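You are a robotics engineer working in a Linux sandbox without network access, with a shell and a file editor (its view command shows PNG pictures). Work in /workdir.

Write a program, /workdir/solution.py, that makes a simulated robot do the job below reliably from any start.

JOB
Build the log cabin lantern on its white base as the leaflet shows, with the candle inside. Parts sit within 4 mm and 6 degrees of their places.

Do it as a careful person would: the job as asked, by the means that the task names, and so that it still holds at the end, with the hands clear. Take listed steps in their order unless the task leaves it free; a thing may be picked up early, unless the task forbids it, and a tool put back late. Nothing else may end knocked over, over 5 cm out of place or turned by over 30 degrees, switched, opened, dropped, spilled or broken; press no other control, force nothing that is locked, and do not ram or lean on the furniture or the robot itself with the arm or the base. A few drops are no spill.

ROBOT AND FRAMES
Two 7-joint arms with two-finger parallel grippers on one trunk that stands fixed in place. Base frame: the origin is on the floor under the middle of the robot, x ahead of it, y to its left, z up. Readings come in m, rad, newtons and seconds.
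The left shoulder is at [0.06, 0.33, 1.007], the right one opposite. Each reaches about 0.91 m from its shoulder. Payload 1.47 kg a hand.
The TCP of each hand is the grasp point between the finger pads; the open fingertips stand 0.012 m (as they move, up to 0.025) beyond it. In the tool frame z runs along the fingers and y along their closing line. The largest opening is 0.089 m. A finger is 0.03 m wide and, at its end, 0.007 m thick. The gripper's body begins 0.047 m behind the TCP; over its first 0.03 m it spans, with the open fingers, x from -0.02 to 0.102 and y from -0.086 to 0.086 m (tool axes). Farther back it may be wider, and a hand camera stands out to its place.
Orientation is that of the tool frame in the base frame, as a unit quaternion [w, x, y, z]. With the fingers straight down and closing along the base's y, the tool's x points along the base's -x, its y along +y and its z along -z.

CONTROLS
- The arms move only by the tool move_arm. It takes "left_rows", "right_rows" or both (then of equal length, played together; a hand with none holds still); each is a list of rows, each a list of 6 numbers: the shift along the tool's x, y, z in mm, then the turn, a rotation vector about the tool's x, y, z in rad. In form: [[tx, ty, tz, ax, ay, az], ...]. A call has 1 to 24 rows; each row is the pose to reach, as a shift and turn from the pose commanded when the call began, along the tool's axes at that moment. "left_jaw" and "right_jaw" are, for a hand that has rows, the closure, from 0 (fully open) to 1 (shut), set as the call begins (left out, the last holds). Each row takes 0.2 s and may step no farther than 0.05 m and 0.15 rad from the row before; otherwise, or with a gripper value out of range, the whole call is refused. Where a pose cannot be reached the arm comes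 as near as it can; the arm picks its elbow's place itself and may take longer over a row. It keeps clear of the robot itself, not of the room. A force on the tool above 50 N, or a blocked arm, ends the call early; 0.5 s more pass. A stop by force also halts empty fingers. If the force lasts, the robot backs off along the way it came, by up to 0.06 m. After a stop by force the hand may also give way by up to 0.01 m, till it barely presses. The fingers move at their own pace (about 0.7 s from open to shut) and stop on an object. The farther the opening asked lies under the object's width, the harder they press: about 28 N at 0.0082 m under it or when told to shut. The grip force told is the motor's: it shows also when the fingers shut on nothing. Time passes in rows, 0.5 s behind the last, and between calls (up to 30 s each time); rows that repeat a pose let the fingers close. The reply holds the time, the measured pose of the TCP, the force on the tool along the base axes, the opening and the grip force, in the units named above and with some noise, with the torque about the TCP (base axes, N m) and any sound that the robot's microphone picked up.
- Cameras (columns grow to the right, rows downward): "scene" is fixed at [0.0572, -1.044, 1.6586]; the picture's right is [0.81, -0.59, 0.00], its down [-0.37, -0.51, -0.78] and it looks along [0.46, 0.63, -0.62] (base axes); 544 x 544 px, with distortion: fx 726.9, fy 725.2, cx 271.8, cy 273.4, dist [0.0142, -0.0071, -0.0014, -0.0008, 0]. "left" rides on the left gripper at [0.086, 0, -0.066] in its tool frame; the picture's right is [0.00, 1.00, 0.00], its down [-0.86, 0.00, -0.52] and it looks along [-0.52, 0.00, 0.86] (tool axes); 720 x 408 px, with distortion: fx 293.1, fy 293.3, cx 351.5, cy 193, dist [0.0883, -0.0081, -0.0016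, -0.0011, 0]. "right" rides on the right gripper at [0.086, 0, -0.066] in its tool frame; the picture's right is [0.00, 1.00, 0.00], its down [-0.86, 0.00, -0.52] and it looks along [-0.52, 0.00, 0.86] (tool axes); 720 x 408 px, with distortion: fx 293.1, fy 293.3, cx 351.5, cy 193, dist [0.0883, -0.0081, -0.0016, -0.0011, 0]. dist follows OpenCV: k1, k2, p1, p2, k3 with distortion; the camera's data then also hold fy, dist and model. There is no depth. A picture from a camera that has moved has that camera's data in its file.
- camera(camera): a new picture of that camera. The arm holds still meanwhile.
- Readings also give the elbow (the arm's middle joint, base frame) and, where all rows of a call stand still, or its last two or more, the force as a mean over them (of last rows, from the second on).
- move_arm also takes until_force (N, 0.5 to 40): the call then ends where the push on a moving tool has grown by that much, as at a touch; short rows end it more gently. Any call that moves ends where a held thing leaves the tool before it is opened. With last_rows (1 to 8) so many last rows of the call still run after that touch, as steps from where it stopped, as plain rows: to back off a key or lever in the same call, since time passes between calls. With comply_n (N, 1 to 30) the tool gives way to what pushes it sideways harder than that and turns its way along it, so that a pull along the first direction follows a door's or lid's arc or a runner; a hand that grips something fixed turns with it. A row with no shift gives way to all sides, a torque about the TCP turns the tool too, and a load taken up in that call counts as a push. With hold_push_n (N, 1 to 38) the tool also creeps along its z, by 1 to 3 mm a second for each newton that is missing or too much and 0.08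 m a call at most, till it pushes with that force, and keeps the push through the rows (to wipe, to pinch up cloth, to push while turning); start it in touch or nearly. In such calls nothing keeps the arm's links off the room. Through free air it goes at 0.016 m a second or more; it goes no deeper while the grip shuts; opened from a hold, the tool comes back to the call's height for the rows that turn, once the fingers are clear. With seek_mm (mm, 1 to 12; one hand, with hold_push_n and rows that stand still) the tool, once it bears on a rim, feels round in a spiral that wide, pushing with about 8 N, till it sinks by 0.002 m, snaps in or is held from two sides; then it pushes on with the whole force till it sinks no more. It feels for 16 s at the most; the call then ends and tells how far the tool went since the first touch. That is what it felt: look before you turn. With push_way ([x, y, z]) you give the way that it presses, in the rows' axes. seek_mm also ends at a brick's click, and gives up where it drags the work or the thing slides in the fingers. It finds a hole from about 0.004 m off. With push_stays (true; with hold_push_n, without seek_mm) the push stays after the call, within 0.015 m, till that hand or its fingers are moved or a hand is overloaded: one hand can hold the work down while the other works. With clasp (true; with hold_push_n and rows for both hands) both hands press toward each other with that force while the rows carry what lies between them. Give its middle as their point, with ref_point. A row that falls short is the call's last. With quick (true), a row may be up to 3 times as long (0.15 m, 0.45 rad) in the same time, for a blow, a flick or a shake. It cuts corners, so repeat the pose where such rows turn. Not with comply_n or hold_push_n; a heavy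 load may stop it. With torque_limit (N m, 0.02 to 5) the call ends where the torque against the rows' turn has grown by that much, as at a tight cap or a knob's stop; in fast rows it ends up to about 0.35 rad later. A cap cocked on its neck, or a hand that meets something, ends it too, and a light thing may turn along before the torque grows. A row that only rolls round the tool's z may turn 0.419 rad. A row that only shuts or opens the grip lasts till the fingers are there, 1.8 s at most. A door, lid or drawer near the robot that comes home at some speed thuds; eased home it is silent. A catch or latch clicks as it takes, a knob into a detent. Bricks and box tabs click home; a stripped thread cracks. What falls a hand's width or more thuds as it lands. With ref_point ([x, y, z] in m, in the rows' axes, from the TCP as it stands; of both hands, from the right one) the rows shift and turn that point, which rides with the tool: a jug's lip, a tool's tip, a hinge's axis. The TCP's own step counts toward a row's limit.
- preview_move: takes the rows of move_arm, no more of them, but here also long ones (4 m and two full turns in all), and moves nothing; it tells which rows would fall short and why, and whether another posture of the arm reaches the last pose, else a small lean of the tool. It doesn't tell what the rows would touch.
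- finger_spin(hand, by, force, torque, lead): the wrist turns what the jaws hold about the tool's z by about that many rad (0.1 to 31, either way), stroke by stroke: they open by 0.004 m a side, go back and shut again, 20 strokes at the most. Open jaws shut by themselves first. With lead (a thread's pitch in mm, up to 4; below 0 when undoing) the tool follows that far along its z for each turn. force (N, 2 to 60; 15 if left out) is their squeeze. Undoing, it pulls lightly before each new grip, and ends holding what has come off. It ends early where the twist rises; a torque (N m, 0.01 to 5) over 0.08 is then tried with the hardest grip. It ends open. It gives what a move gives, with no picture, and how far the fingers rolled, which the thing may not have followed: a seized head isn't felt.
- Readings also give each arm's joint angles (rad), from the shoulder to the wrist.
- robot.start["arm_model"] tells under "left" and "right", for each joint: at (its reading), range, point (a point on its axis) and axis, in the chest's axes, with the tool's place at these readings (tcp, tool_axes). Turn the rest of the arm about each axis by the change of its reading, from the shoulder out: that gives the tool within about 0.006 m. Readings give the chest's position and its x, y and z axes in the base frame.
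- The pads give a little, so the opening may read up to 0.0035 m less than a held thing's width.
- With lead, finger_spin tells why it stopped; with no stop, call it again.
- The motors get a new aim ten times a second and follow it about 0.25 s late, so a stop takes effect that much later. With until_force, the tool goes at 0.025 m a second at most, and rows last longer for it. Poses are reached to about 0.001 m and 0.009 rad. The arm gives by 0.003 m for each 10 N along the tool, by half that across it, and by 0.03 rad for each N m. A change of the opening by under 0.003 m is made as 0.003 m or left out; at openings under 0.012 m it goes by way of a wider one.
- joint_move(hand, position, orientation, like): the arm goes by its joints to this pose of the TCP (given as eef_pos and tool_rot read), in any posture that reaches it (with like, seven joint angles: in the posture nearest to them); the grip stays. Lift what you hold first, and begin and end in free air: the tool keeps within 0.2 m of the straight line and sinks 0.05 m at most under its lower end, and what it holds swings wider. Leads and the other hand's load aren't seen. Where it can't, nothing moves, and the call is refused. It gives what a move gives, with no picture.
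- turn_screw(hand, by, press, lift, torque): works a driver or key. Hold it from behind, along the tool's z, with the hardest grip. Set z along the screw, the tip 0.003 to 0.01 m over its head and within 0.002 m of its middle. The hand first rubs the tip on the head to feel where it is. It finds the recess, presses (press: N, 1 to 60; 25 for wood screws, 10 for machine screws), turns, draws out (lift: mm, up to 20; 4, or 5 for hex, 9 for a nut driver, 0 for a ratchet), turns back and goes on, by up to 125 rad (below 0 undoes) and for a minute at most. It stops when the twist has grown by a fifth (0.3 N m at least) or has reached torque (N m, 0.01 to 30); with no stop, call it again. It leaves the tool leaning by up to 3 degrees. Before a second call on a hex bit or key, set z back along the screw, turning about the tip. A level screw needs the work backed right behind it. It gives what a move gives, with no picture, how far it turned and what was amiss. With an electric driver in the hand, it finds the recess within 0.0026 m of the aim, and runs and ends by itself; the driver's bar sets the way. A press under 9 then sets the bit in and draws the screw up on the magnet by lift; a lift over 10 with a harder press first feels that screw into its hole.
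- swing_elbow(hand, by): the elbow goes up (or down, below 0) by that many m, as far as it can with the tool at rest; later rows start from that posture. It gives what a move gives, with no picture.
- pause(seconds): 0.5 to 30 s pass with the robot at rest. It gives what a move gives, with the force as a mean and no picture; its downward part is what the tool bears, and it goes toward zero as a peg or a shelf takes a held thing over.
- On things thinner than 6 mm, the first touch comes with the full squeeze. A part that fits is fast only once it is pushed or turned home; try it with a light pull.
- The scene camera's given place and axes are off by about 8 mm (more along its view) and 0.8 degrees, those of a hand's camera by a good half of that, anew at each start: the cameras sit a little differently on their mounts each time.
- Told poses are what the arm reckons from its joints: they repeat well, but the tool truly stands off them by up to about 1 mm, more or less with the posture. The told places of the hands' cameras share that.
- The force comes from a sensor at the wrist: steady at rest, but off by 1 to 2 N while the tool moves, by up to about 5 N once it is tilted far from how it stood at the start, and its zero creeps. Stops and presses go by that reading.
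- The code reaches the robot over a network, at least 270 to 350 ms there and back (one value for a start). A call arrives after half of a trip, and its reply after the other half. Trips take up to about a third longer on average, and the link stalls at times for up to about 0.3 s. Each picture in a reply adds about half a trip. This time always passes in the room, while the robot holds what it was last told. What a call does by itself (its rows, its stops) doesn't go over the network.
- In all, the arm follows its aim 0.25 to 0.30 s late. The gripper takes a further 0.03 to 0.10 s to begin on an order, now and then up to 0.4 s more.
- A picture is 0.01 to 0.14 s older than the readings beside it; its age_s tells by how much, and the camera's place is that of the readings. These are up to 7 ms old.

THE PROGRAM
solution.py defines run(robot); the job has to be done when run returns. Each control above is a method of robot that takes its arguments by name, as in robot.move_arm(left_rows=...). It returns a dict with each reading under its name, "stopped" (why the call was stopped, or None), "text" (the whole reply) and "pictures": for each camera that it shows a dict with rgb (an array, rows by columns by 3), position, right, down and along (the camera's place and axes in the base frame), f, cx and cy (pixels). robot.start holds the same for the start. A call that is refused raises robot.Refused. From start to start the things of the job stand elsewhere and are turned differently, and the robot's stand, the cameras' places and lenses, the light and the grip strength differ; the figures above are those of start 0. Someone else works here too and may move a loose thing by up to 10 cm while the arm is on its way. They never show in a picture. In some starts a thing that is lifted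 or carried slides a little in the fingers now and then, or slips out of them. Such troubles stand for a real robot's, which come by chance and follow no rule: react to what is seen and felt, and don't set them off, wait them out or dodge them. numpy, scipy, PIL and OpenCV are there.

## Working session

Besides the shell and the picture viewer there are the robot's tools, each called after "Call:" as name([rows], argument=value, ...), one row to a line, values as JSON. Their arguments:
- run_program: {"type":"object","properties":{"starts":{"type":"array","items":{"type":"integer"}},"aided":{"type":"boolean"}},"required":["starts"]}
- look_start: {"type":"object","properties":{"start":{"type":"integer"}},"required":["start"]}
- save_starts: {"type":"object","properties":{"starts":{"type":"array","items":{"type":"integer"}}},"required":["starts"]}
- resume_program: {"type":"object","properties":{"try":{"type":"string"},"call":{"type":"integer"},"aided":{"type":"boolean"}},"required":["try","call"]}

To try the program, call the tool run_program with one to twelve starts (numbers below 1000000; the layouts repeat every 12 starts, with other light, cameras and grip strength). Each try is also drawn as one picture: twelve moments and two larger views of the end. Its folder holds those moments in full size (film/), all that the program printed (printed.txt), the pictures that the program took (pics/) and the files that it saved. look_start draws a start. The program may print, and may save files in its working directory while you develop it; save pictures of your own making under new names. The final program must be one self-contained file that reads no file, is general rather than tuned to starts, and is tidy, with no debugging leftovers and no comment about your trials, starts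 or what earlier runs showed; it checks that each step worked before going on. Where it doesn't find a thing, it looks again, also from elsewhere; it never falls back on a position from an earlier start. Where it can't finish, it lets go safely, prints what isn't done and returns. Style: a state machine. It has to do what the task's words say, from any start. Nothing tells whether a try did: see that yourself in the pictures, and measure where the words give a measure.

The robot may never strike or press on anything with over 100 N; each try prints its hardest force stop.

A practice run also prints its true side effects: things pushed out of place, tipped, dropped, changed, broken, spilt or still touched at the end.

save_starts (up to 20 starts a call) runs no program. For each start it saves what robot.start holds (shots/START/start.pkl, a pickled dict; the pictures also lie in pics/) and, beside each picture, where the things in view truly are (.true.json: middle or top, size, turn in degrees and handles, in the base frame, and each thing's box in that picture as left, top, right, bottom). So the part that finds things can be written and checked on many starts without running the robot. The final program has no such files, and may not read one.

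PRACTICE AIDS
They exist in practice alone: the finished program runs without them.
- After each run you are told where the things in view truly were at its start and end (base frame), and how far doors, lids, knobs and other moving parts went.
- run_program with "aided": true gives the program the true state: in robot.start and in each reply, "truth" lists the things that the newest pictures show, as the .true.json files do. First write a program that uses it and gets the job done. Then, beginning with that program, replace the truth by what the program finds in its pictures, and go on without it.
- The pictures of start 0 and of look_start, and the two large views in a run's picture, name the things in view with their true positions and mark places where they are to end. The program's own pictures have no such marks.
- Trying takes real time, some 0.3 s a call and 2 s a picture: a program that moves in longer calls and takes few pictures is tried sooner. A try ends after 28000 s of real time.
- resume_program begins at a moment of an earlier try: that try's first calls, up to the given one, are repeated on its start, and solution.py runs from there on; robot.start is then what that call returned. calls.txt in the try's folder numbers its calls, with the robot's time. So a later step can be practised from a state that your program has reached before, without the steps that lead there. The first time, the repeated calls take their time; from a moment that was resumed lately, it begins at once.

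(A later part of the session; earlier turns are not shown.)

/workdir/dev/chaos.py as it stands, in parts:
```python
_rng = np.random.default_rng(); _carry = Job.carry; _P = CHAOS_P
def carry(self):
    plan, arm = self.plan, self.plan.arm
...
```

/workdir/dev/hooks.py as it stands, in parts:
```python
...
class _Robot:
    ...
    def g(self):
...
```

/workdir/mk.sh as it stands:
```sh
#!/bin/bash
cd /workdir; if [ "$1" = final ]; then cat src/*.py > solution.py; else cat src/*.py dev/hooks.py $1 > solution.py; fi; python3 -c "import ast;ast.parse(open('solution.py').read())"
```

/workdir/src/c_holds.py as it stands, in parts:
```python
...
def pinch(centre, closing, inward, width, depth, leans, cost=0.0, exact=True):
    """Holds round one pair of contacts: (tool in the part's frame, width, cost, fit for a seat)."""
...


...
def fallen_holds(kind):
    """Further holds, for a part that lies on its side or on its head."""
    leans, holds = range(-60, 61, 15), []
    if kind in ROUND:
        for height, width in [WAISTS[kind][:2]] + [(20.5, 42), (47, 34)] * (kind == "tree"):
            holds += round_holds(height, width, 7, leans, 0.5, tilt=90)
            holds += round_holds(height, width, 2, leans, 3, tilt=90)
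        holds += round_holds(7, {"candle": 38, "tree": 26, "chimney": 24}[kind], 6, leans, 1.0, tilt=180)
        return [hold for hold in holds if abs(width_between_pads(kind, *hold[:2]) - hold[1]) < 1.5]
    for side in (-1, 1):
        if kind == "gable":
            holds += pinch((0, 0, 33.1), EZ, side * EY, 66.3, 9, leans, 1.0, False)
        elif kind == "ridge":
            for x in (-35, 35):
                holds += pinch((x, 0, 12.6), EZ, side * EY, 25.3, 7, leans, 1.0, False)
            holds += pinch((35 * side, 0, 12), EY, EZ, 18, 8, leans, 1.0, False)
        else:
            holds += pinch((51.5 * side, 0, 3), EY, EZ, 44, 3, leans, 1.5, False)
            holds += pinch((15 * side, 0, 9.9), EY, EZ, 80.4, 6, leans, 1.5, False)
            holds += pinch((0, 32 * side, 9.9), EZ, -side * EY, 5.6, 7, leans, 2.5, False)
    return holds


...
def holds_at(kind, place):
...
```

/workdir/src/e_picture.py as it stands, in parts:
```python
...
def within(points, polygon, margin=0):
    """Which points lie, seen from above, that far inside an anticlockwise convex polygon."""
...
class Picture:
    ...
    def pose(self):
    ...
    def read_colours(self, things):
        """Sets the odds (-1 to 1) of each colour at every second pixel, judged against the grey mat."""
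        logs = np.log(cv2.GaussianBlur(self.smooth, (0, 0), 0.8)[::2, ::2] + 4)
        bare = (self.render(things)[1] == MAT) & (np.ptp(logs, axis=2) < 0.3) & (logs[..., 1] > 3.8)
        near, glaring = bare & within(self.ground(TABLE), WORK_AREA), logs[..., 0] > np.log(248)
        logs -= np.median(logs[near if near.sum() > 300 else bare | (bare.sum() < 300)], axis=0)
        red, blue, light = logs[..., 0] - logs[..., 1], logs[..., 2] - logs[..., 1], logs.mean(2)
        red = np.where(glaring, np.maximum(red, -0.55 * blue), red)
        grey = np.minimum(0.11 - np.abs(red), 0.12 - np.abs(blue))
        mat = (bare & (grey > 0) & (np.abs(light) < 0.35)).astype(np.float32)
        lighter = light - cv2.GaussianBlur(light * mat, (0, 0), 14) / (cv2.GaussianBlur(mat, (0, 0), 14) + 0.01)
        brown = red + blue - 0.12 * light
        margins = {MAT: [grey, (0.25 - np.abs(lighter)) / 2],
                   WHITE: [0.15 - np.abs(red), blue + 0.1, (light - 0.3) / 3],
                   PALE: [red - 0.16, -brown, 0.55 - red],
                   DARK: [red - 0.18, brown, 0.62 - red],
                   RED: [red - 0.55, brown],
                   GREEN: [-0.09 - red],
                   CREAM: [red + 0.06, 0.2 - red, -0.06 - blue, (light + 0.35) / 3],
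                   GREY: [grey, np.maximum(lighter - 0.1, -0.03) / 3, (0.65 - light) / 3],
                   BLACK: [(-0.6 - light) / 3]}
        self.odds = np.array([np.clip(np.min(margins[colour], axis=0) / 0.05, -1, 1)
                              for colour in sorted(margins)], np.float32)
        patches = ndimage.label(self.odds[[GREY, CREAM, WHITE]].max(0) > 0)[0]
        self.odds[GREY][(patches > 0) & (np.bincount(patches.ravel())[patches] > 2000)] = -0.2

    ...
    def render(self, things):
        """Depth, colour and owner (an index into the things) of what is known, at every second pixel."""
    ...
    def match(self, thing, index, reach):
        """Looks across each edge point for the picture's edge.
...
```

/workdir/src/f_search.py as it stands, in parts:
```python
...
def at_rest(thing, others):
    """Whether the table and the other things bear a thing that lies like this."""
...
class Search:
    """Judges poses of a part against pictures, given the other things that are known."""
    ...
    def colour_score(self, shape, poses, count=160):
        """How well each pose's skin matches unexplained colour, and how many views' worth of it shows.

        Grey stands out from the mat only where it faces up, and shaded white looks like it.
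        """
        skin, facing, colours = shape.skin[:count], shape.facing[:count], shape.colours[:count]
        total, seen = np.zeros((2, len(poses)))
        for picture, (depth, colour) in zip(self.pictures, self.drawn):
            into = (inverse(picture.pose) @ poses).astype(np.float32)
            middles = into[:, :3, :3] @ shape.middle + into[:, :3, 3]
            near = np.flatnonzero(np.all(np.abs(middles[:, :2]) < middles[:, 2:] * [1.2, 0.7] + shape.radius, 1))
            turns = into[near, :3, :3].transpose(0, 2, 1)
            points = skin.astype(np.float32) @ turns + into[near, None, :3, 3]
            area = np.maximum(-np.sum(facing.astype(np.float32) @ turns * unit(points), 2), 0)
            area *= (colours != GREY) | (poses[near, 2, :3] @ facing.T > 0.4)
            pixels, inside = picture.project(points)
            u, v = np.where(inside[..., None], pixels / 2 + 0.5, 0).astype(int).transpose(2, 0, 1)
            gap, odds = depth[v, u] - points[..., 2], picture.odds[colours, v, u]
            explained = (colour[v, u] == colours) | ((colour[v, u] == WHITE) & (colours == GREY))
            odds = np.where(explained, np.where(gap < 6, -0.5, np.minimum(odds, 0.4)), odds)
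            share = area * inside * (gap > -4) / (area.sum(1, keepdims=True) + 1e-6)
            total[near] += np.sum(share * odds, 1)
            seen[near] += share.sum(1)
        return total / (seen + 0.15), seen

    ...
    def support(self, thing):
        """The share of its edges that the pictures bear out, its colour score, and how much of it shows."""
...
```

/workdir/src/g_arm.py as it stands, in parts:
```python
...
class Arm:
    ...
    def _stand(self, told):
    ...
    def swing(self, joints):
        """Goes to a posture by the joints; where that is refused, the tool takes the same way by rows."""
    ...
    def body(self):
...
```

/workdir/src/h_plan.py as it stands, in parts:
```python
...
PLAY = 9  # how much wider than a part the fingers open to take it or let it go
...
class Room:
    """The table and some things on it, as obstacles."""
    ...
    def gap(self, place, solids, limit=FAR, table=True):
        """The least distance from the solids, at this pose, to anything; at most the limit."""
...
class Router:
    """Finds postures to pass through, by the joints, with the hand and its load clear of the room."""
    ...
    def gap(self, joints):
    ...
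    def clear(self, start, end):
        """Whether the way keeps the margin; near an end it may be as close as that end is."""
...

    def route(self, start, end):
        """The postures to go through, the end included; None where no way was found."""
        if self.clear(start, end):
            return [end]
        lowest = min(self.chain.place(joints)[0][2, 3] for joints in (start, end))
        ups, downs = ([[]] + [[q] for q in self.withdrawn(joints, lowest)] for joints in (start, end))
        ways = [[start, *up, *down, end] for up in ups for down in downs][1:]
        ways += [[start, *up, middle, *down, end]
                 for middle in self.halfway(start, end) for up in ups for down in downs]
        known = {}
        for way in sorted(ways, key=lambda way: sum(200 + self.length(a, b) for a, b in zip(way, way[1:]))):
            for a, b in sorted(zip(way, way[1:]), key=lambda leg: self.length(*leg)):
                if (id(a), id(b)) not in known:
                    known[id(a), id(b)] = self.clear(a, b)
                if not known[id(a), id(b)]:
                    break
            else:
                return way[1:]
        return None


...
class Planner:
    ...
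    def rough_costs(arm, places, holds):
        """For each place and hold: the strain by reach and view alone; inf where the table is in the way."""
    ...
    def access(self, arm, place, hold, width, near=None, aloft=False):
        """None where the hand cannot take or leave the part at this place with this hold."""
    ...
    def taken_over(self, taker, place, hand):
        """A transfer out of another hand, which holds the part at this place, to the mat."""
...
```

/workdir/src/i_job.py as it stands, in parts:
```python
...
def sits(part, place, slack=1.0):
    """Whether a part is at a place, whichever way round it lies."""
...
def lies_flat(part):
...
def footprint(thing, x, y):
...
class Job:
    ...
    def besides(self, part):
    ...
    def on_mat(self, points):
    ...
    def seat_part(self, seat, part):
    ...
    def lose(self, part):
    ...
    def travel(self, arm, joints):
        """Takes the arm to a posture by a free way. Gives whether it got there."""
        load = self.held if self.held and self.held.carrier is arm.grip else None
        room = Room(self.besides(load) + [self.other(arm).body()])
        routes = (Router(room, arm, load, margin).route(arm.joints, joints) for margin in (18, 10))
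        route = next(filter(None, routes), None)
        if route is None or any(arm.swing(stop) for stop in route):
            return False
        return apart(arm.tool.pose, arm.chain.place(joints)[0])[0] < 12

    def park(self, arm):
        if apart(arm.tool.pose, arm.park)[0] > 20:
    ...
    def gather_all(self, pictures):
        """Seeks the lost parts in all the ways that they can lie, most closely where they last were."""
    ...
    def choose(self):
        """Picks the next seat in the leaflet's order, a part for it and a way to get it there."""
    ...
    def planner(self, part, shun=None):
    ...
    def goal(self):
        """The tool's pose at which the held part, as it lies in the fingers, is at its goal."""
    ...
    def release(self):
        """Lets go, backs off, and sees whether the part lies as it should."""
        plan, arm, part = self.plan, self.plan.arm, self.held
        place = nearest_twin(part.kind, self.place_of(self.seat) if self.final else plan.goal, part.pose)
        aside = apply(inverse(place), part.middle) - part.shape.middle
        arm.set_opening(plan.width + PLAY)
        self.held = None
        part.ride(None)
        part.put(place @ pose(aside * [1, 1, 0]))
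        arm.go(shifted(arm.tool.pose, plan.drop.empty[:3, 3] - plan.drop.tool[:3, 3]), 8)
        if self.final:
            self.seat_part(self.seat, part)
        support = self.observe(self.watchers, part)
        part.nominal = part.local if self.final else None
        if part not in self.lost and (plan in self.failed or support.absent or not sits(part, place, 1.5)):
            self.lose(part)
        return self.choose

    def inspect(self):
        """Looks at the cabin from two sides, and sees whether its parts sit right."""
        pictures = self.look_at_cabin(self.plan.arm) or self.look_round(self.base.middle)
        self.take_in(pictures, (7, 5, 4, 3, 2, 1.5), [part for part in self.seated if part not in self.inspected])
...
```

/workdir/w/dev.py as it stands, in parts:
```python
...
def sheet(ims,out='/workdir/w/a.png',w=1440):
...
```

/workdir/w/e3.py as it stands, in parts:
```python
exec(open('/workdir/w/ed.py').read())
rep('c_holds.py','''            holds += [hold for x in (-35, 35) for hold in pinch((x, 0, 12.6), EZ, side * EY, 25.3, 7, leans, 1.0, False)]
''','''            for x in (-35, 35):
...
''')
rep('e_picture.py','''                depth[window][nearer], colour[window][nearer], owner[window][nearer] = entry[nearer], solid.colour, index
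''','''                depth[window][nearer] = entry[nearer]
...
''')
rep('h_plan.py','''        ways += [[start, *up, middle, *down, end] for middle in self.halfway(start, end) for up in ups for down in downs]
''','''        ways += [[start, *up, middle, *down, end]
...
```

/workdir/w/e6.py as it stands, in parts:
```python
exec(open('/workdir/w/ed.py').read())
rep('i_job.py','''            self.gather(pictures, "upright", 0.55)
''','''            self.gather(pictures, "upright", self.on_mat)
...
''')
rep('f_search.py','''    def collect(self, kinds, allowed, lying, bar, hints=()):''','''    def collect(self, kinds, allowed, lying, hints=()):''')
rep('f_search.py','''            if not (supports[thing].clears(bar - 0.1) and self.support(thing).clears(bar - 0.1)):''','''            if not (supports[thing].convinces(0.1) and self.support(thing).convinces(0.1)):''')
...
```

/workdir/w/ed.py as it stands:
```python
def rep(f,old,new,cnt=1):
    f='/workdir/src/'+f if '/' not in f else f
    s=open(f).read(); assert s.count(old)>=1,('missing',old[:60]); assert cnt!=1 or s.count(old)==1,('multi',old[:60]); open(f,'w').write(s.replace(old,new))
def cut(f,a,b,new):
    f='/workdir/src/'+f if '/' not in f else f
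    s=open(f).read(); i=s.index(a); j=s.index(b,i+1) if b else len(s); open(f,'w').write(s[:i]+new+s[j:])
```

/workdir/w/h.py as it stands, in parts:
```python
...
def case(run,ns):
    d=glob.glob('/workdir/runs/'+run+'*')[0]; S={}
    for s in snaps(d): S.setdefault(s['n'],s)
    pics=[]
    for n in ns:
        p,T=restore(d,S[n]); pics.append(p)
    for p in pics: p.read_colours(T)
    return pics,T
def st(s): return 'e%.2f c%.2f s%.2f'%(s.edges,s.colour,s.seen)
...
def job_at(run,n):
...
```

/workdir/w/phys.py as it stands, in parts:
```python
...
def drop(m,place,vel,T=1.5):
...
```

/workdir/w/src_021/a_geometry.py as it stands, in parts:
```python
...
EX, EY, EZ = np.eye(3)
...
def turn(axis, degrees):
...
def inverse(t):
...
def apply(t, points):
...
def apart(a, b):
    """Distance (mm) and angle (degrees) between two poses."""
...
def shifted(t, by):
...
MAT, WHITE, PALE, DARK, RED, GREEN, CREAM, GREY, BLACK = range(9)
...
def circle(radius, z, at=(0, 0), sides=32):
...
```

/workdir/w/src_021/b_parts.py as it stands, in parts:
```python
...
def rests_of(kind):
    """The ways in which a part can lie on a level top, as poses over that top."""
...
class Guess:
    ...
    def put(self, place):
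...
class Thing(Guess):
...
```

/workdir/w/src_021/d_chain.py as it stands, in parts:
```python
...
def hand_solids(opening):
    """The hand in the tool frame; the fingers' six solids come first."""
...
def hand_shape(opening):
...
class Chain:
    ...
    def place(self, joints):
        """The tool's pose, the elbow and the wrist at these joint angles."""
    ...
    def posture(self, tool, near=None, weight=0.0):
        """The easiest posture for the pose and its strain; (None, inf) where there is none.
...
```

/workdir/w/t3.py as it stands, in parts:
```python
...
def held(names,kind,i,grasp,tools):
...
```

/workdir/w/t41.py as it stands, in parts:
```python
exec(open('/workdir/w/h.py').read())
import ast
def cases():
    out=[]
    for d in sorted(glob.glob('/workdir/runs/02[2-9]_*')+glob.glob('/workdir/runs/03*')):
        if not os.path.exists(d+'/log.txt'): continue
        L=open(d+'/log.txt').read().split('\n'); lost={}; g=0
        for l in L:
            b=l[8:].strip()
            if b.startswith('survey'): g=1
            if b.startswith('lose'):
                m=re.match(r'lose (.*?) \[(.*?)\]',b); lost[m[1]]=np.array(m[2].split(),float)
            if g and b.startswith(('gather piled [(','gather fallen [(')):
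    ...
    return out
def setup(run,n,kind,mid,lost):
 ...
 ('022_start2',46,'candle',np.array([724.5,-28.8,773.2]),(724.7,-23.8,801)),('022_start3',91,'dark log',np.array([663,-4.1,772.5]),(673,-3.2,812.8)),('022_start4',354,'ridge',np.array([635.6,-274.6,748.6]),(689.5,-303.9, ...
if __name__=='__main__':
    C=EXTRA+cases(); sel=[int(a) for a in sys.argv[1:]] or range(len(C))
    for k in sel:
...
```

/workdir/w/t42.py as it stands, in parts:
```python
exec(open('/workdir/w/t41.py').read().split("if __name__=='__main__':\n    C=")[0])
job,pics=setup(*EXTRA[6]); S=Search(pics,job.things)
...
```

View /workdir/w/a.png

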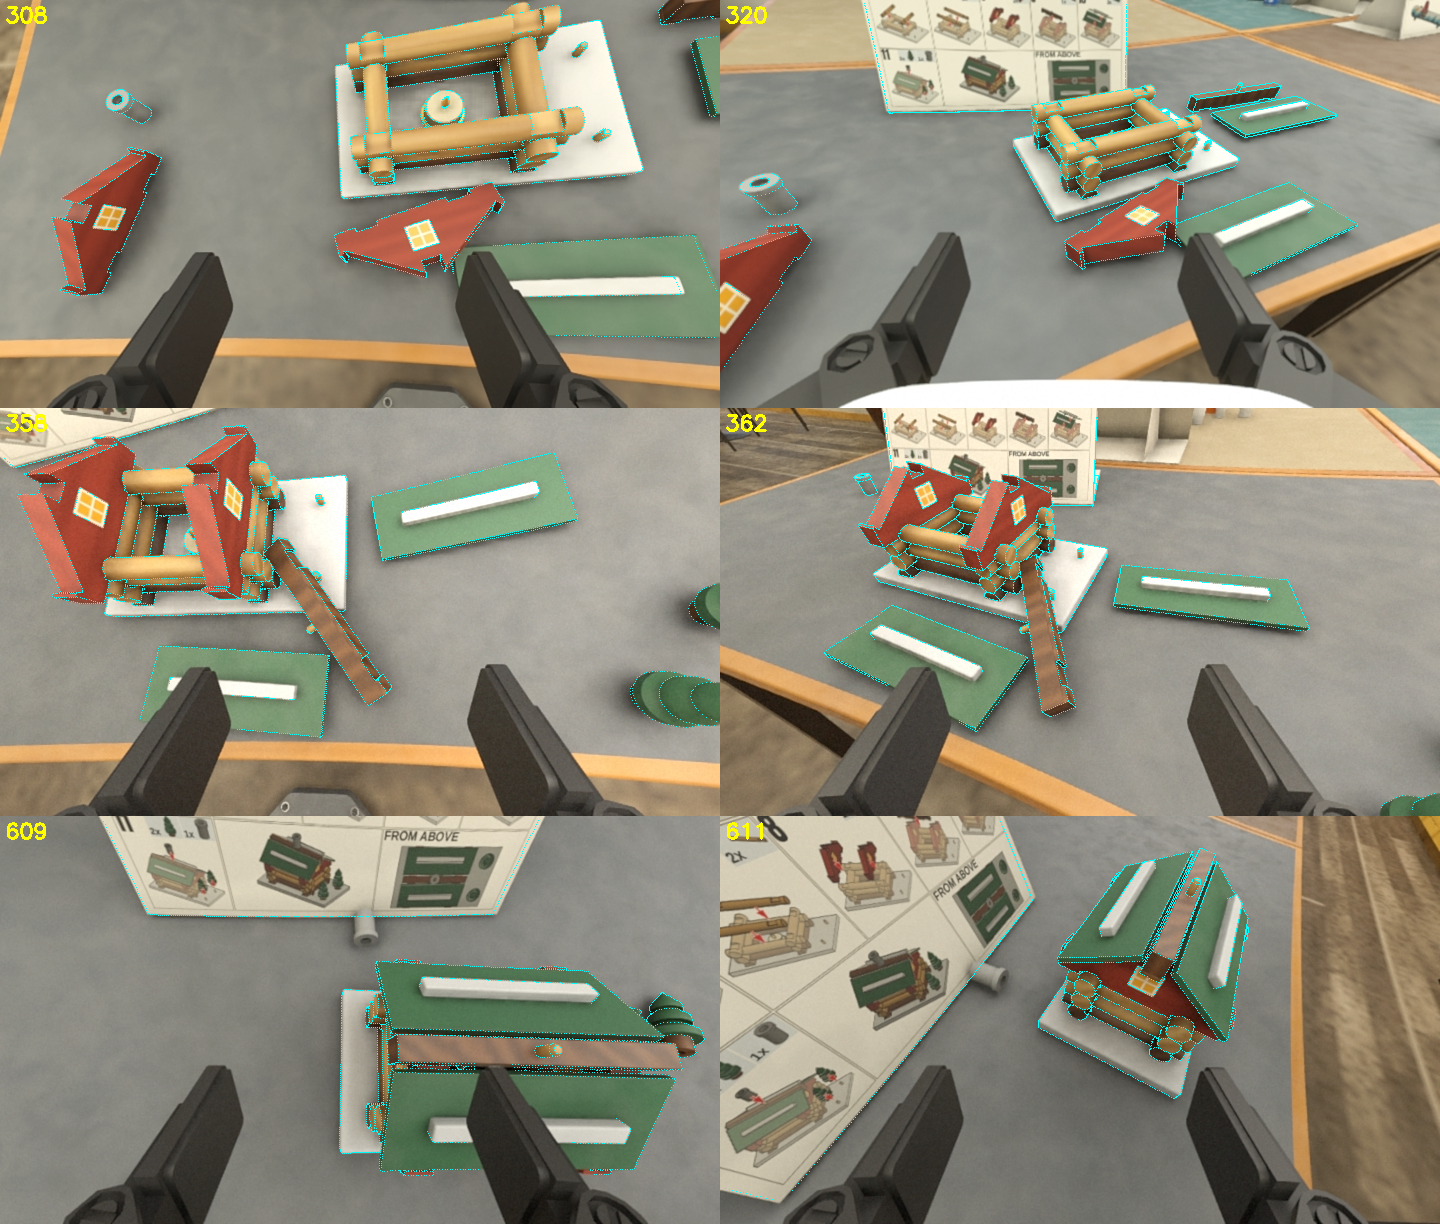

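```bash
cd /workdir && cat > w/e7.py <<'EOF'
exec(open('/workdir/w/ed.py').read())
rep('c_holds.py','''            holds += pinch((0, 0, 33.1), EZ, side * EY, 66.3, 9, leans, 1.0, False)
''','''            for y, depth in ((0, 9), (3, 6), (6, 4)):
                holds += pinch((0, -y * side, 33.1), EZ, side * EY, 66.3, depth, leans, 1 + y / 3, False)
''')
rep('c_holds.py','''            for x in (-35, 35):
                holds += pinch((x, 0, 12.6), EZ, side * EY, 25.3, 7, leans, 1.0, False)
''','''            for x, (y, depth) in itertools.product((-35, 35), ((0, 7), (3.5, 4))):
                holds += pinch((x, -y * side, 12.6), EZ, side * EY, 25.3, depth, leans, 1 + y / 3, False)
''')
rep('e_picture.py','''        bare = (self.render(things)[1] == MAT) & (np.ptp''','''        unknown = self.render(things)[1] == MAT
        bare = unknown & (np.ptp''')
rep('e_picture.py','''        patches = ndimage.label(self.odds[[GREY, CREAM, WHITE]].max(0) > 0)[0]
''','''        patches = ndimage.label((self.odds[[GREY, CREAM, WHITE]].max(0) > 0) & unknown)[0]
''')
rep('f_search.py','''((colour[v, u] == WHITE) & (colours == GREY))''','''(np.isin(colour[v, u], (WHITE, CREAM)) & (colours == GREY))''')
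rep('f_search.py','''and shaded white looks like it.''','''and shaded white or cream looks like it.''')
rep('h_plan.py','''    def route(self, start, end):
        """The postures to go through, the end included; None where no way was found."""
''','''    def sidestep(self, joints):
        """The posture itself or, in a tight place, one beside it that has more room."""
        if self.gap(joints) > self.margin:
            return joints
        tool = self.chain.place(joints)[0]
        beside = [self.chain.posture(shifted(tool, way), joints, 10)[0] for way in circle(35, 10, sides=8)]
        return max([joints] + [q for q in beside if q is not None and self.clear(joints, q)], key=self.gap)

    def roundabout(self, start, end):
        """A route that steps aside where its ends are tight."""
        first, last = self.sidestep(start), self.sidestep(end)
        middle = None if first is start and last is end else self.route(first, last)
        return middle and [first] * (first is not start) + middle + [end] * (last is not end)

    def route(self, start, end):
        """The postures to go through, the end included; None where no way was found."""
''')
rep('i_job.py','''        load = self.held if self.held and self.held.carrier is arm.grip else None
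        room = Room(self.besides(load) + [self.other(arm).body()])
        routes = (Router(room, arm, load, margin).route(arm.joints, joints) for margin in (18, 10))
        route = next(filter(None, routes), None)
        if route is None or any(arm.swing(stop) for stop in route):
            return False
        return apart(arm.tool.pose, arm.chain.place(joints)[0])[0] < 12
''','''        load = self.held if self.held and self.held.carrier is arm.grip else None
        room, ends = Room(self.besides(load) + [self.other(arm).body()]), (arm.joints, joints)
        wide, narrow = Router(room, arm, load, 18), Router(room, arm, load, 10)
        for stop in wide.route(*ends) or narrow.route(*ends) or narrow.roundabout(*ends) or []:
            if arm.swing(stop):
                return False
        distance, angle = apart(arm.tool.pose, arm.chain.place(joints)[0])
        return distance < 12 and angle < 8
''')
rep('i_job.py','''        if part not in self.lost and (plan in self.failed or support.absent or not sits(part, place, 1.5)):
            self.lose(part)
        return self.choose
''','''        if part not in self.lost and (plan in self.failed or support.absent or not sits(part, place, 1.5)):
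            self.lose(part)
        for other in list(self.loose):
            if other is not part and not at_rest(other, self.besides(other)):
                self.lose(other)
        return self.choose
''')
EOF
python3 w/e7.py; cat > w/t43.py <<'EOF'
exec(open('/workdir/w/t41.py').read().split("if __name__=='__main__':\n    C=")[0])
j=job_at('024_start6',320); t0=time.time(); print(j.choose().__name__,j.plan.part.kind,j.plan.width,j.plan.goal[:3,3],j.plan.drop.aloft,j.plan.cost,time.time()-t0)
j=job_at('024_start7',362); j.choose(); p=j.plan; print(p.width,p.pick.tool[:3,3],p.cost)
arm=p.arm; arm.joints=p.pick.loaded_joints; arm._stand(p.pick.loaded); arm.opening=p.width; p.part.put(p.pick.loaded@inverse(p.hold))
R=Router(Room(j.besides(p.part)),arm,p.part,10); t0=time.time(); print(R.gap(arm.joints),R.route(arm.joints,p.drop.loaded_joints)); r=R.roundabout(arm.joints,p.drop.loaded_joints); print([arm.chain.place(q)[0][:3,3] for q in r or []],time.time()-t0)
for n in (625,645,664,683):
    job,pics=setup('024_start10',n,'chimney',np.zeros(3),(757,109,898)); job.gather_all(pics); t=job.loose[-1]
    print(n,len(pics),'MISSED' if job.lost else (t.middle,t.pose[:3,2],st(Search(pics,job.besides(t)).support(t))))
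pics,T=case('024_start10',[609,611,614,618])
sheet([cv2.cvtColor(cv2.resize(np.uint8(127+127*p.odds[GREY]),None,fx=2,fy=2),cv2.COLOR_GRAY2BGR) for p in pics[:2]])
EOF
OMP_NUM_THREADS=1 python3 w/t43.py 2>&1 | cut -c1-250
```

```text
approach board 14.0 [ 560. -200.  740.] False 0.3849638597211799 1.0373263359069824
25.3 [ 642.27 -168.34  789.23] 4.063421324571149
2.0620344666394423 [array([-0.89,  0.81,  1.61,  1.89, -1.35,  1.16,  0.47]), array([-0.61,  0.71,  1.26,  2.12, -1.98,  0.63,  2.12])]
[array([ 642.37, -203.97,  849.15]), array([ 642.42, -204.28,  909.11]), array([586.38, -18.31, 898.72])] 1.0537846088409424
625 6 (array([871.3 ,  89.52, 753.09]), array([-1.  , -0.06,  0.07]), 'e0.64 c0.66 s5.00')
645 8 (array([871.33,  89.82, 752.9 ]), array([-0.99, -0.07,  0.08]), 'e0.57 c0.56 s2.85')
664 8 (array([871.18,  89.99, 752.94]), array([-0.99, -0.08,  0.07]), 'e0.59 c0.57 s3.62')
683 6 (array([871.18,  89.36, 752.91]), array([-1.  , -0.06,  0.07]), 'e0.65 c0.63 s5.00')
```

```bash
cd /workdir && cat > w/t44.py <<'EOF'
exec(open('/workdir/w/h.py').read())
j=job_at('024_start6',320); g=[t for t in j.loose if t.kind=='gable' and t.pose[2,2]<.8][0]
for flat in (0,1):
    if flat:
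        j=job_at('024_start6',335); g=[t for t in j.loose if t.kind=='gable' and t.pose[2,2]<.8][0]
        g.put(pose((600,37,751.1))@turn(EZ,-76)@turn(EX,90)@pose(-g.shape.middle)); print(g.pose[:3,:3].T)
    P_=j.planner(g); H=holds_at('gable',g.pose)
    for arm in j.arms:
        c=P_.rough_costs(arm,g.pose[None],H)[0]
        for i in np.flatnonzero(np.isfinite(c)):
            if H.widths[i]>60 and arm.name=='left':
                tool=g.pose@H.tools[i]; hand=hand_solids(round(H.widths[i]+PLAY))
                print(H.costs[i].round(1),tool[:3,2],'fing %.1f rest %.1f'%(P_.room.gap(tool,hand[:4],9),P_.room.gap(tool,hand[4:],16)),P_.access(arm,g.pose,H.tools[i],H.widths[i]) is not None)
    print(j.choose().__name__,j.plan.part.kind,j.plan.width,j.plan.goal[:3,3],j.plan.drop.aloft)
EOF
OMP_NUM_THREADS=1 python3 w/t44.py 2>&1 | cut -c1-250 | awk 'NR%3==1 || /approach|Stuck/'
```

```text
2.1 [-0.31  0.17 -0.93] fing 5.5 rest -13.1 False
2.2 [-0.06 -0.54 -0.84] fing 6.0 rest -13.9 False
2.5 [ 0.04 -0.73 -0.68] fing 6.1 rest -8.9 False
2.0 [-0.24 -0.08 -0.97] fing 4.2 rest -12.6 False
3.0 [-0.24 -0.08 -0.97] fing 6.0 rest -12.6 False
3.5 [ 0.04 -0.73 -0.68] fing 6.0 rest -9.1 False
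3.2 [-0.06 -0.54 -0.84] fing 4.7 rest -13.8 False
3.1 [-0.31  0.17 -0.93] fing 4.4 rest -13.0 False
approach board 14.0 [ 560. -200.  740.] False
 [ 0.    0.    1.  ]
1.1 [-0.06  0.25 -0.97] fing 4.3 rest -6.4 False
1.2 [ 0.12 -0.49 -0.87] fing 4.1 rest -11.1 False
1.2 [ 0.12 -0.49 -0.87] fing 4.1 rest -11.1 False
1.1 [-0.06  0.25 -0.97] fing 4.3 rest -6.4 False
2.1 [-0.06  0.25 -0.97] fing 5.2 rest -3.6 False
2.2 [ 0.12 -0.49 -0.87] fing 6.6 rest -8.5 False
2.5 [ 0.17 -0.69 -0.71] fing 6.6 rest -5.9 False
2.0 [-0. -0. -1.] fing 4.5 rest -5.1 False
3.2 [-0.12  0.49 -0.87] fing 6.7 rest -5.6 False
3.1 [ 0.06 -0.25 -0.97] fing 7.2 rest -4.5 False
3.9 [ 0.21 -0.84 -0.5 ] fing 7.0 rest 1.1 False
3.1 [ 0.06 -0.25 -0.97] fing 7.2 rest -4.5 False
3.2 [-0.12  0.49 -0.87] fing 6.7 rest -5.6 False
    print(j.choose().__name__,j.plan.part.kind,j.plan.width,j.plan.goal[:3,3],j.plan.drop.aloft)
```

```bash
cd /workdir && cat w/t25.py | head -40; ls w/*.py | wc -l
```

```text
exec(open('/workdir/w/t24.py').read().split("if __name__=='__main__':\n  N")[0])
j=job_of(12)
def trial(kind,rot,where=(620,330)):
    part=[t for t in j.loose if t.kind==kind][0]
    R=rests_of(kind); R=R[np.argmax([r[2,:3]@unit(np.array(rot,float)) for r in R])]
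    part.put(P(*where,np.random.uniform(0,360))@R)
    pl=Planner(j.arms,part,[j.base,j.leaflet],j.mat,[])
    t0=time.process_time(); a=pl.aside(); t1=time.process_time(); h=None if a else pl.handed(); t2=time.process_time()
    print(kind,part.pose[2,:3].round(1),'aside',a and round(a.cost,1),'%.0fs'%(t1-t0),'handed',h and (round(h.cost,1),h.arm.name,h.width,h.drop.tool[:3,3].round(),h.drop.tool[:3,2].round(1)),'%.0fs'%(t2-t1),flush=True)
np.random.seed(int(sys.argv[1]))
for k,r in [('ridge',(0,1,0)),('ridge',(0,.6,-1)),('gable',(0,1,0)),('board',(0,0,-1)),('board',(0,.3,-1)),('pale log',(0,1,0.1)),('short log',(0,1,0.1)),('tree',(1,0,-.2)),('chimney',(1,0,0)),('chimney',(0,0,-1)),('candle',(1,0,0)),('candle',(1,0,-1))]: trial(k,r,(np.random.uniform(560,760),np.random.choice([-1,1])*np.random.uniform(280,400)))
65
```

```bash
cd /workdir && cat > w/e8.py <<'EOF'
exec(open('/workdir/w/ed.py').read())
rep('c_holds.py','''                holds += pinch((0, -y * side, 33.1), EZ, side * EY, 66.3, depth, leans, 1 + y / 3, False)
''','''                holds += pinch((0, -y * side, 33.1), EZ, side * EY, 66.3, depth, leans, 1 + y / 3, False)
            for end in (-1, 1):
                lean = turn(EY, 16.5 * end)[:3, 2]
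                holds += pinch((88 * end, 0, 13.2), EZ, side * EY, 26.4, 7, range(-15, 16, 15), 6, False)
'''.replace("                lean = turn(EY, 16.5 * end)[:3, 2]\n",""))
EOF
python3 w/e8.py; cat > w/t45.py <<'EOF'
exec(open('/workdir/w/h.py').read())
rng=np.random.default_rng(int(sys.argv[1])); kinds=sys.argv[3:]
def stages(run):
    out={}
    for l in open('/workdir/runs/'+run+'/log.txt'):
        m=re.match(r'\s*\d+\s+(\d+)\s+plan (.*?) \[',l)
        if m: out.setdefault(m[2].replace(' ','_'),[]).append(int(m[1]))
    return out
for it in range(int(sys.argv[2])):
  for k in kinds:
    run=rng.choice(['021_start24','021_start28','021_start29','021_start32']); n=rng.choice(stages(run)[k]); kind=k.replace('_',' ')
    j=job_at(run,n); part=rng.choice([t for t in j.loose if t.kind==kind]); room=Room(j.besides(part)); rests=rests_of(kind)
    if kind=='gable': rests=rests[np.abs(rests[:,2,1])>.9]
    while 1:
        p=P(rng.uniform(520,880),rng.uniform(-330,260),rng.uniform(0,360))@rng.choice(rests); part.put(p)
        if room.gap(p,part.shape.solids,5,False)>1 and Room([j.base]).gap(p,part.shape.solids,60,False)<50 and j.on_mat(apply(p,part.shape.corners)).all() and not within(apply(p,part.shape.cloud),footprint(j.base,(-145,145),(-85,85))).any(): break
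    txt='%s %s %d mid %s up %s x %s gap %.0f:'%(kind,run,n,np.round(part.middle[:2]-j.base.pose[:2,3]),p[2,:3].round(1),p[:2,0].round(1),Room([j.base]).gap(p,part.shape.solids,60,False)); t0=time.time(); ok='OK'
    try:
        for step in range(9):
            j.inspected=j.seated
            if j.choose().__name__!='approach': continue
            pl=j.plan; txt+=' %s/%s/%.0f'%(pl.part.kind.split()[0],'F' if j.final else 'H' if pl.drop.aloft else 'S',pl.width)
            if pl.drop.aloft:
                pl=pl.planner.taken_over(j.other(pl.arm),pl.goal,Thing('hand',pl.drop.tool,hand_shape(round(pl.width))))
            pl.part.put(pl.goal)
            if j.final: j.seat_part(j.seat,pl.part)
            if pl.part is part and (j.final or lies_flat(part)): break
        else: ok='LONG'
    except Stuck as e: ok='STUCK'; pickle.dump((run,n,kind,p),open('/workdir/w/stuck_%s_%s_%d.pkl'%(k,sys.argv[1],it),'wb'))
    print(ok,txt,'%.0fs'%(time.time()-t0),flush=True)
EOF
export OMP_NUM_THREADS=1; (timeout 560 python3 w/t45.py 1 12 gable > w/o1.txt 2>&1 & timeout 560 python3 w/t45.py 2 4 ridge board tree chimney pale_log short_log candle > w/o2.txt 2>&1; wait); cat w/o1.txt w/o2.txt | sed 's/021_start//; s/  */ /g' | cut -c1-150
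```

```text
OK gable 28 254 mid [-104. 192.] up [ 0. -1. 0.] x [-1. -0.1] gap 18: gable/H/66 15s
OK gable 29 263 mid [-134. 180.] up [ 0. -1. 0.] x [-0.4 -0.9] gap 24: gable/H/66 25s
OK gable 32 269 mid [-124. 191.] up [0. 1. 0.] x [0.4 0.9] gap 29: gable/H/66 23s
OK gable 24 251 mid [ -57. -278.] up [ 0. -1. 0.] x [-0.1 1. ] gap 42: gable/F/22 gable/H/66 17s
STUCK gable 28 254 mid [161. 165.] up [ 0. -1. 0.] x [ 0.3 -1. ] gap 43: 1s
OK gable 29 263 mid [ 11. 244.] up [0. 1. 0.] x [-0.4 -0.9] gap 5: gable/H/66 17s
STUCK gable 29 263 mid [ 157. -151.] up [0. 1. 0.] x [ 0.6 -0.8] gap 25: ridge/S/8 board/S/14 3s
OK gable 29 245 mid [-169. 142.] up [0. 1. 0.] x [-0.6 -0.8] gap 32: gable/F/22 gable/H/66 26s
OK gable 29 245 mid [ 28. 254.] up [ 0. -1. 0.] x [-0.6 0.8] gap 41: gable/F/22 gable/H/66 15s
OK gable 32 253 mid [-127. -207.] up [0. 1. 0.] x [ 1. -0.1] gap 36: gable/F/22 gable/H/66 22s
OK gable 24 251 mid [ -83. -187.] up [ 0. -1. 0.] x [-1. 0.1] gap 7: gable/F/22 gable/H/66 17s
OK gable 28 238 mid [ 95. 177.] up [0. 1. 0.] x [ 0.9 -0.5] gap 1: gable/F/22 gable/H/26 17s
OK ridge 32 294 mid [-92. 195.] up [0. 1. 0.] x [0.8 0.5] gap 28: ridge/H/25 21s
OK board 29 376 mid [153. 102.] up [1. 0. 0.] x [-0. 0.] gap 30: board/H/44 5s
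OK tree 24 411 mid [ -5. 238.] up [-1. -0.1 -0.2] x [-0.1 0.2] gap 49: tree/F/34 chimney/F/29 tree/H/42 28s
STUCK chimney 28 405 mid [134. -15.] up [-0.5 -0.9 0.1] x [-0.6 -0.6] gap 22: 1s
OK pale log 24 150 mid [-115. 52.] up [ 0. -0.9 -0.5] x [ 0.1 -1. ] gap 8: pale/F/23 short/F/23 short/F/23 pale/F/23 pale/F/23 3s
OK short log 24 188 mid [ 66. -168.] up [ 0. -0.6 0.8] x [-1. -0.3] gap 7: short/F/23 0s
OK candle 28 20 mid [-117. 87.] up [-0.9 -0.5 0. ] x [0.2 0.4] gap 11: candle/F/38 0s
OK ridge 28 292 mid [ 52. 233.] up [-0.1 0.1 -1. ] x [-0.9 -0.3] gap 36: ridge/H/18 9s
OK board 32 346 mid [ 3. 286.] up [0. 0. 1.] x [-0.2 -1. ] gap 31: board/S/14 board/F/6 2s
OK tree 24 441 mid [ 152. -123.] up [-0.1 -1. -0.2] x [0.1 1. ] gap 23: tree/H/42 7s
STUCK chimney 28 405 mid [130. 141.] up [-0.8 -0.6 0.1] x [ 0. -0.6] gap 22: 1s
OK pale log 24 150 mid [ 94. 149.] up [1. 0. 0.] x [ 0. -0.] gap 2: pale/F/23 short/F/23 short/F/23 pale/F/23 pale/F/23 4s
OK short log 32 98 mid [ -73. -227.] up [ 0. -0.4 0.9] x [0.6 0.8] gap 12: short/F/23 pale/F/23 pale/F/23 short/F/23 0s
OK candle 24 22 mid [ 28. -181.] up [-0.9 -0.5 0. ] x [0.4 0.2] gap 21: candle/F/38 0s
OK ridge 32 294 mid [-110. -21.] up [0. 0. 1.] x [0.2 1. ] gap 2: ridge/S/8 1s
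OK board 32 346 mid [ 90. 261.] up [0. 1. 0.] x [ 0.4 -0.9] gap 48: board/S/14 board/F/6 board/F/6 1s
STUCK tree 28 390 mid [ 124. -110.] up [ 0.3 0.9 -0.2] x [0.9 0.2] gap 14: tree/F/34 chimney/F/29 1s
OK chimney 24 426 mid [-143. 77.] up [-0.5 -0.9 0.1] x [0.8 0.4] gap 31: chimney/F/29 0s
OK pale log 24 150 mid [127. 262.] up [ 0. -1. -0.1] x [-0. 1.] gap 38: pale/F/23 short/F/23 short/F/23 pale/F/23 pale/F/23 5s
OK short log 24 174 mid [ 80. 207.] up [-1. 0. 0.] x [ 0. -0.] gap 43: short/F/23 short/S/13 0s
OK candle 29 20 mid [132. 57.] up [ 0.5 -0.5 -0.7] x [-0.3 0.8] gap 28: candle/S/38 candle/H/38 63s
OK ridge 28 277 mid [-24. 218.] up [-0.1 -0. -1. ] x [-0.8 -0.5] gap 20: ridge/H/18 21s
OK board 28 344 mid [149. 56.] up [ 0. -1. 0.] x [-0.4 0.9] gap 22: board/F/6 board/F/6 0s
OK tree 32 411 mid [-25. 231.] up [ 1. 0.1 -0.2] x [-0. 0.2] gap 34: tree/F/34 chimney/F/29 tree/F/34 1s
OK chimney 24 426 mid [ 100. -196.] up [-1. -0.3 0.1] x [0.3 0.1] gap 36: chimney/F/29 0s
STUCK pale log 24 134 mid [145. 35.] up [-0. 1. -0.3] x [ 0.1 -1. ] gap 38: pale/F/23 pale/F/23 short/F/23 short/F/23 pale/F/23 2s
OK short log 24 88 mid [-119. 83.] up [ 0. 0.9 -0.4] x [-0.3 1. ] gap 3: short/F/23 short/F/23 pale/F/23 pale/F/23 short/F/23 short/F/23 4s
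STUCK candle 24 22 mid [-114. -135.] up [-0.1 -1. 0. ] x [-0.2 1. ] gap 12: candle/S/38 candle/S/38 candle/S/38 tree/S/34 gable/S/22 tree/S/34 328s
```

```bash
cd /workdir && sed 's/CHAOS_P/lambda job: {"chimney": 0.5, "tree": 0.2, "board": 0.15, "ridge": 0.3, "gable": 0.6}.get(job.plan.part.kind, 0.08) * (job.tries[job.seat] < 2)/' dev/chaos.py > w/chaos_a.py; cat >> w/chaos_a.py <<'EOF'
_fh = fallen_holds
def fallen_holds(kind): return [h if kind != 'gable' or h[1] < 60 else (h[0], h[1], h[2] + 12, h[3]) for h in _fh(kind)]
EOF
./mk.sh w/chaos_a.py
```

```text
(no output)
```

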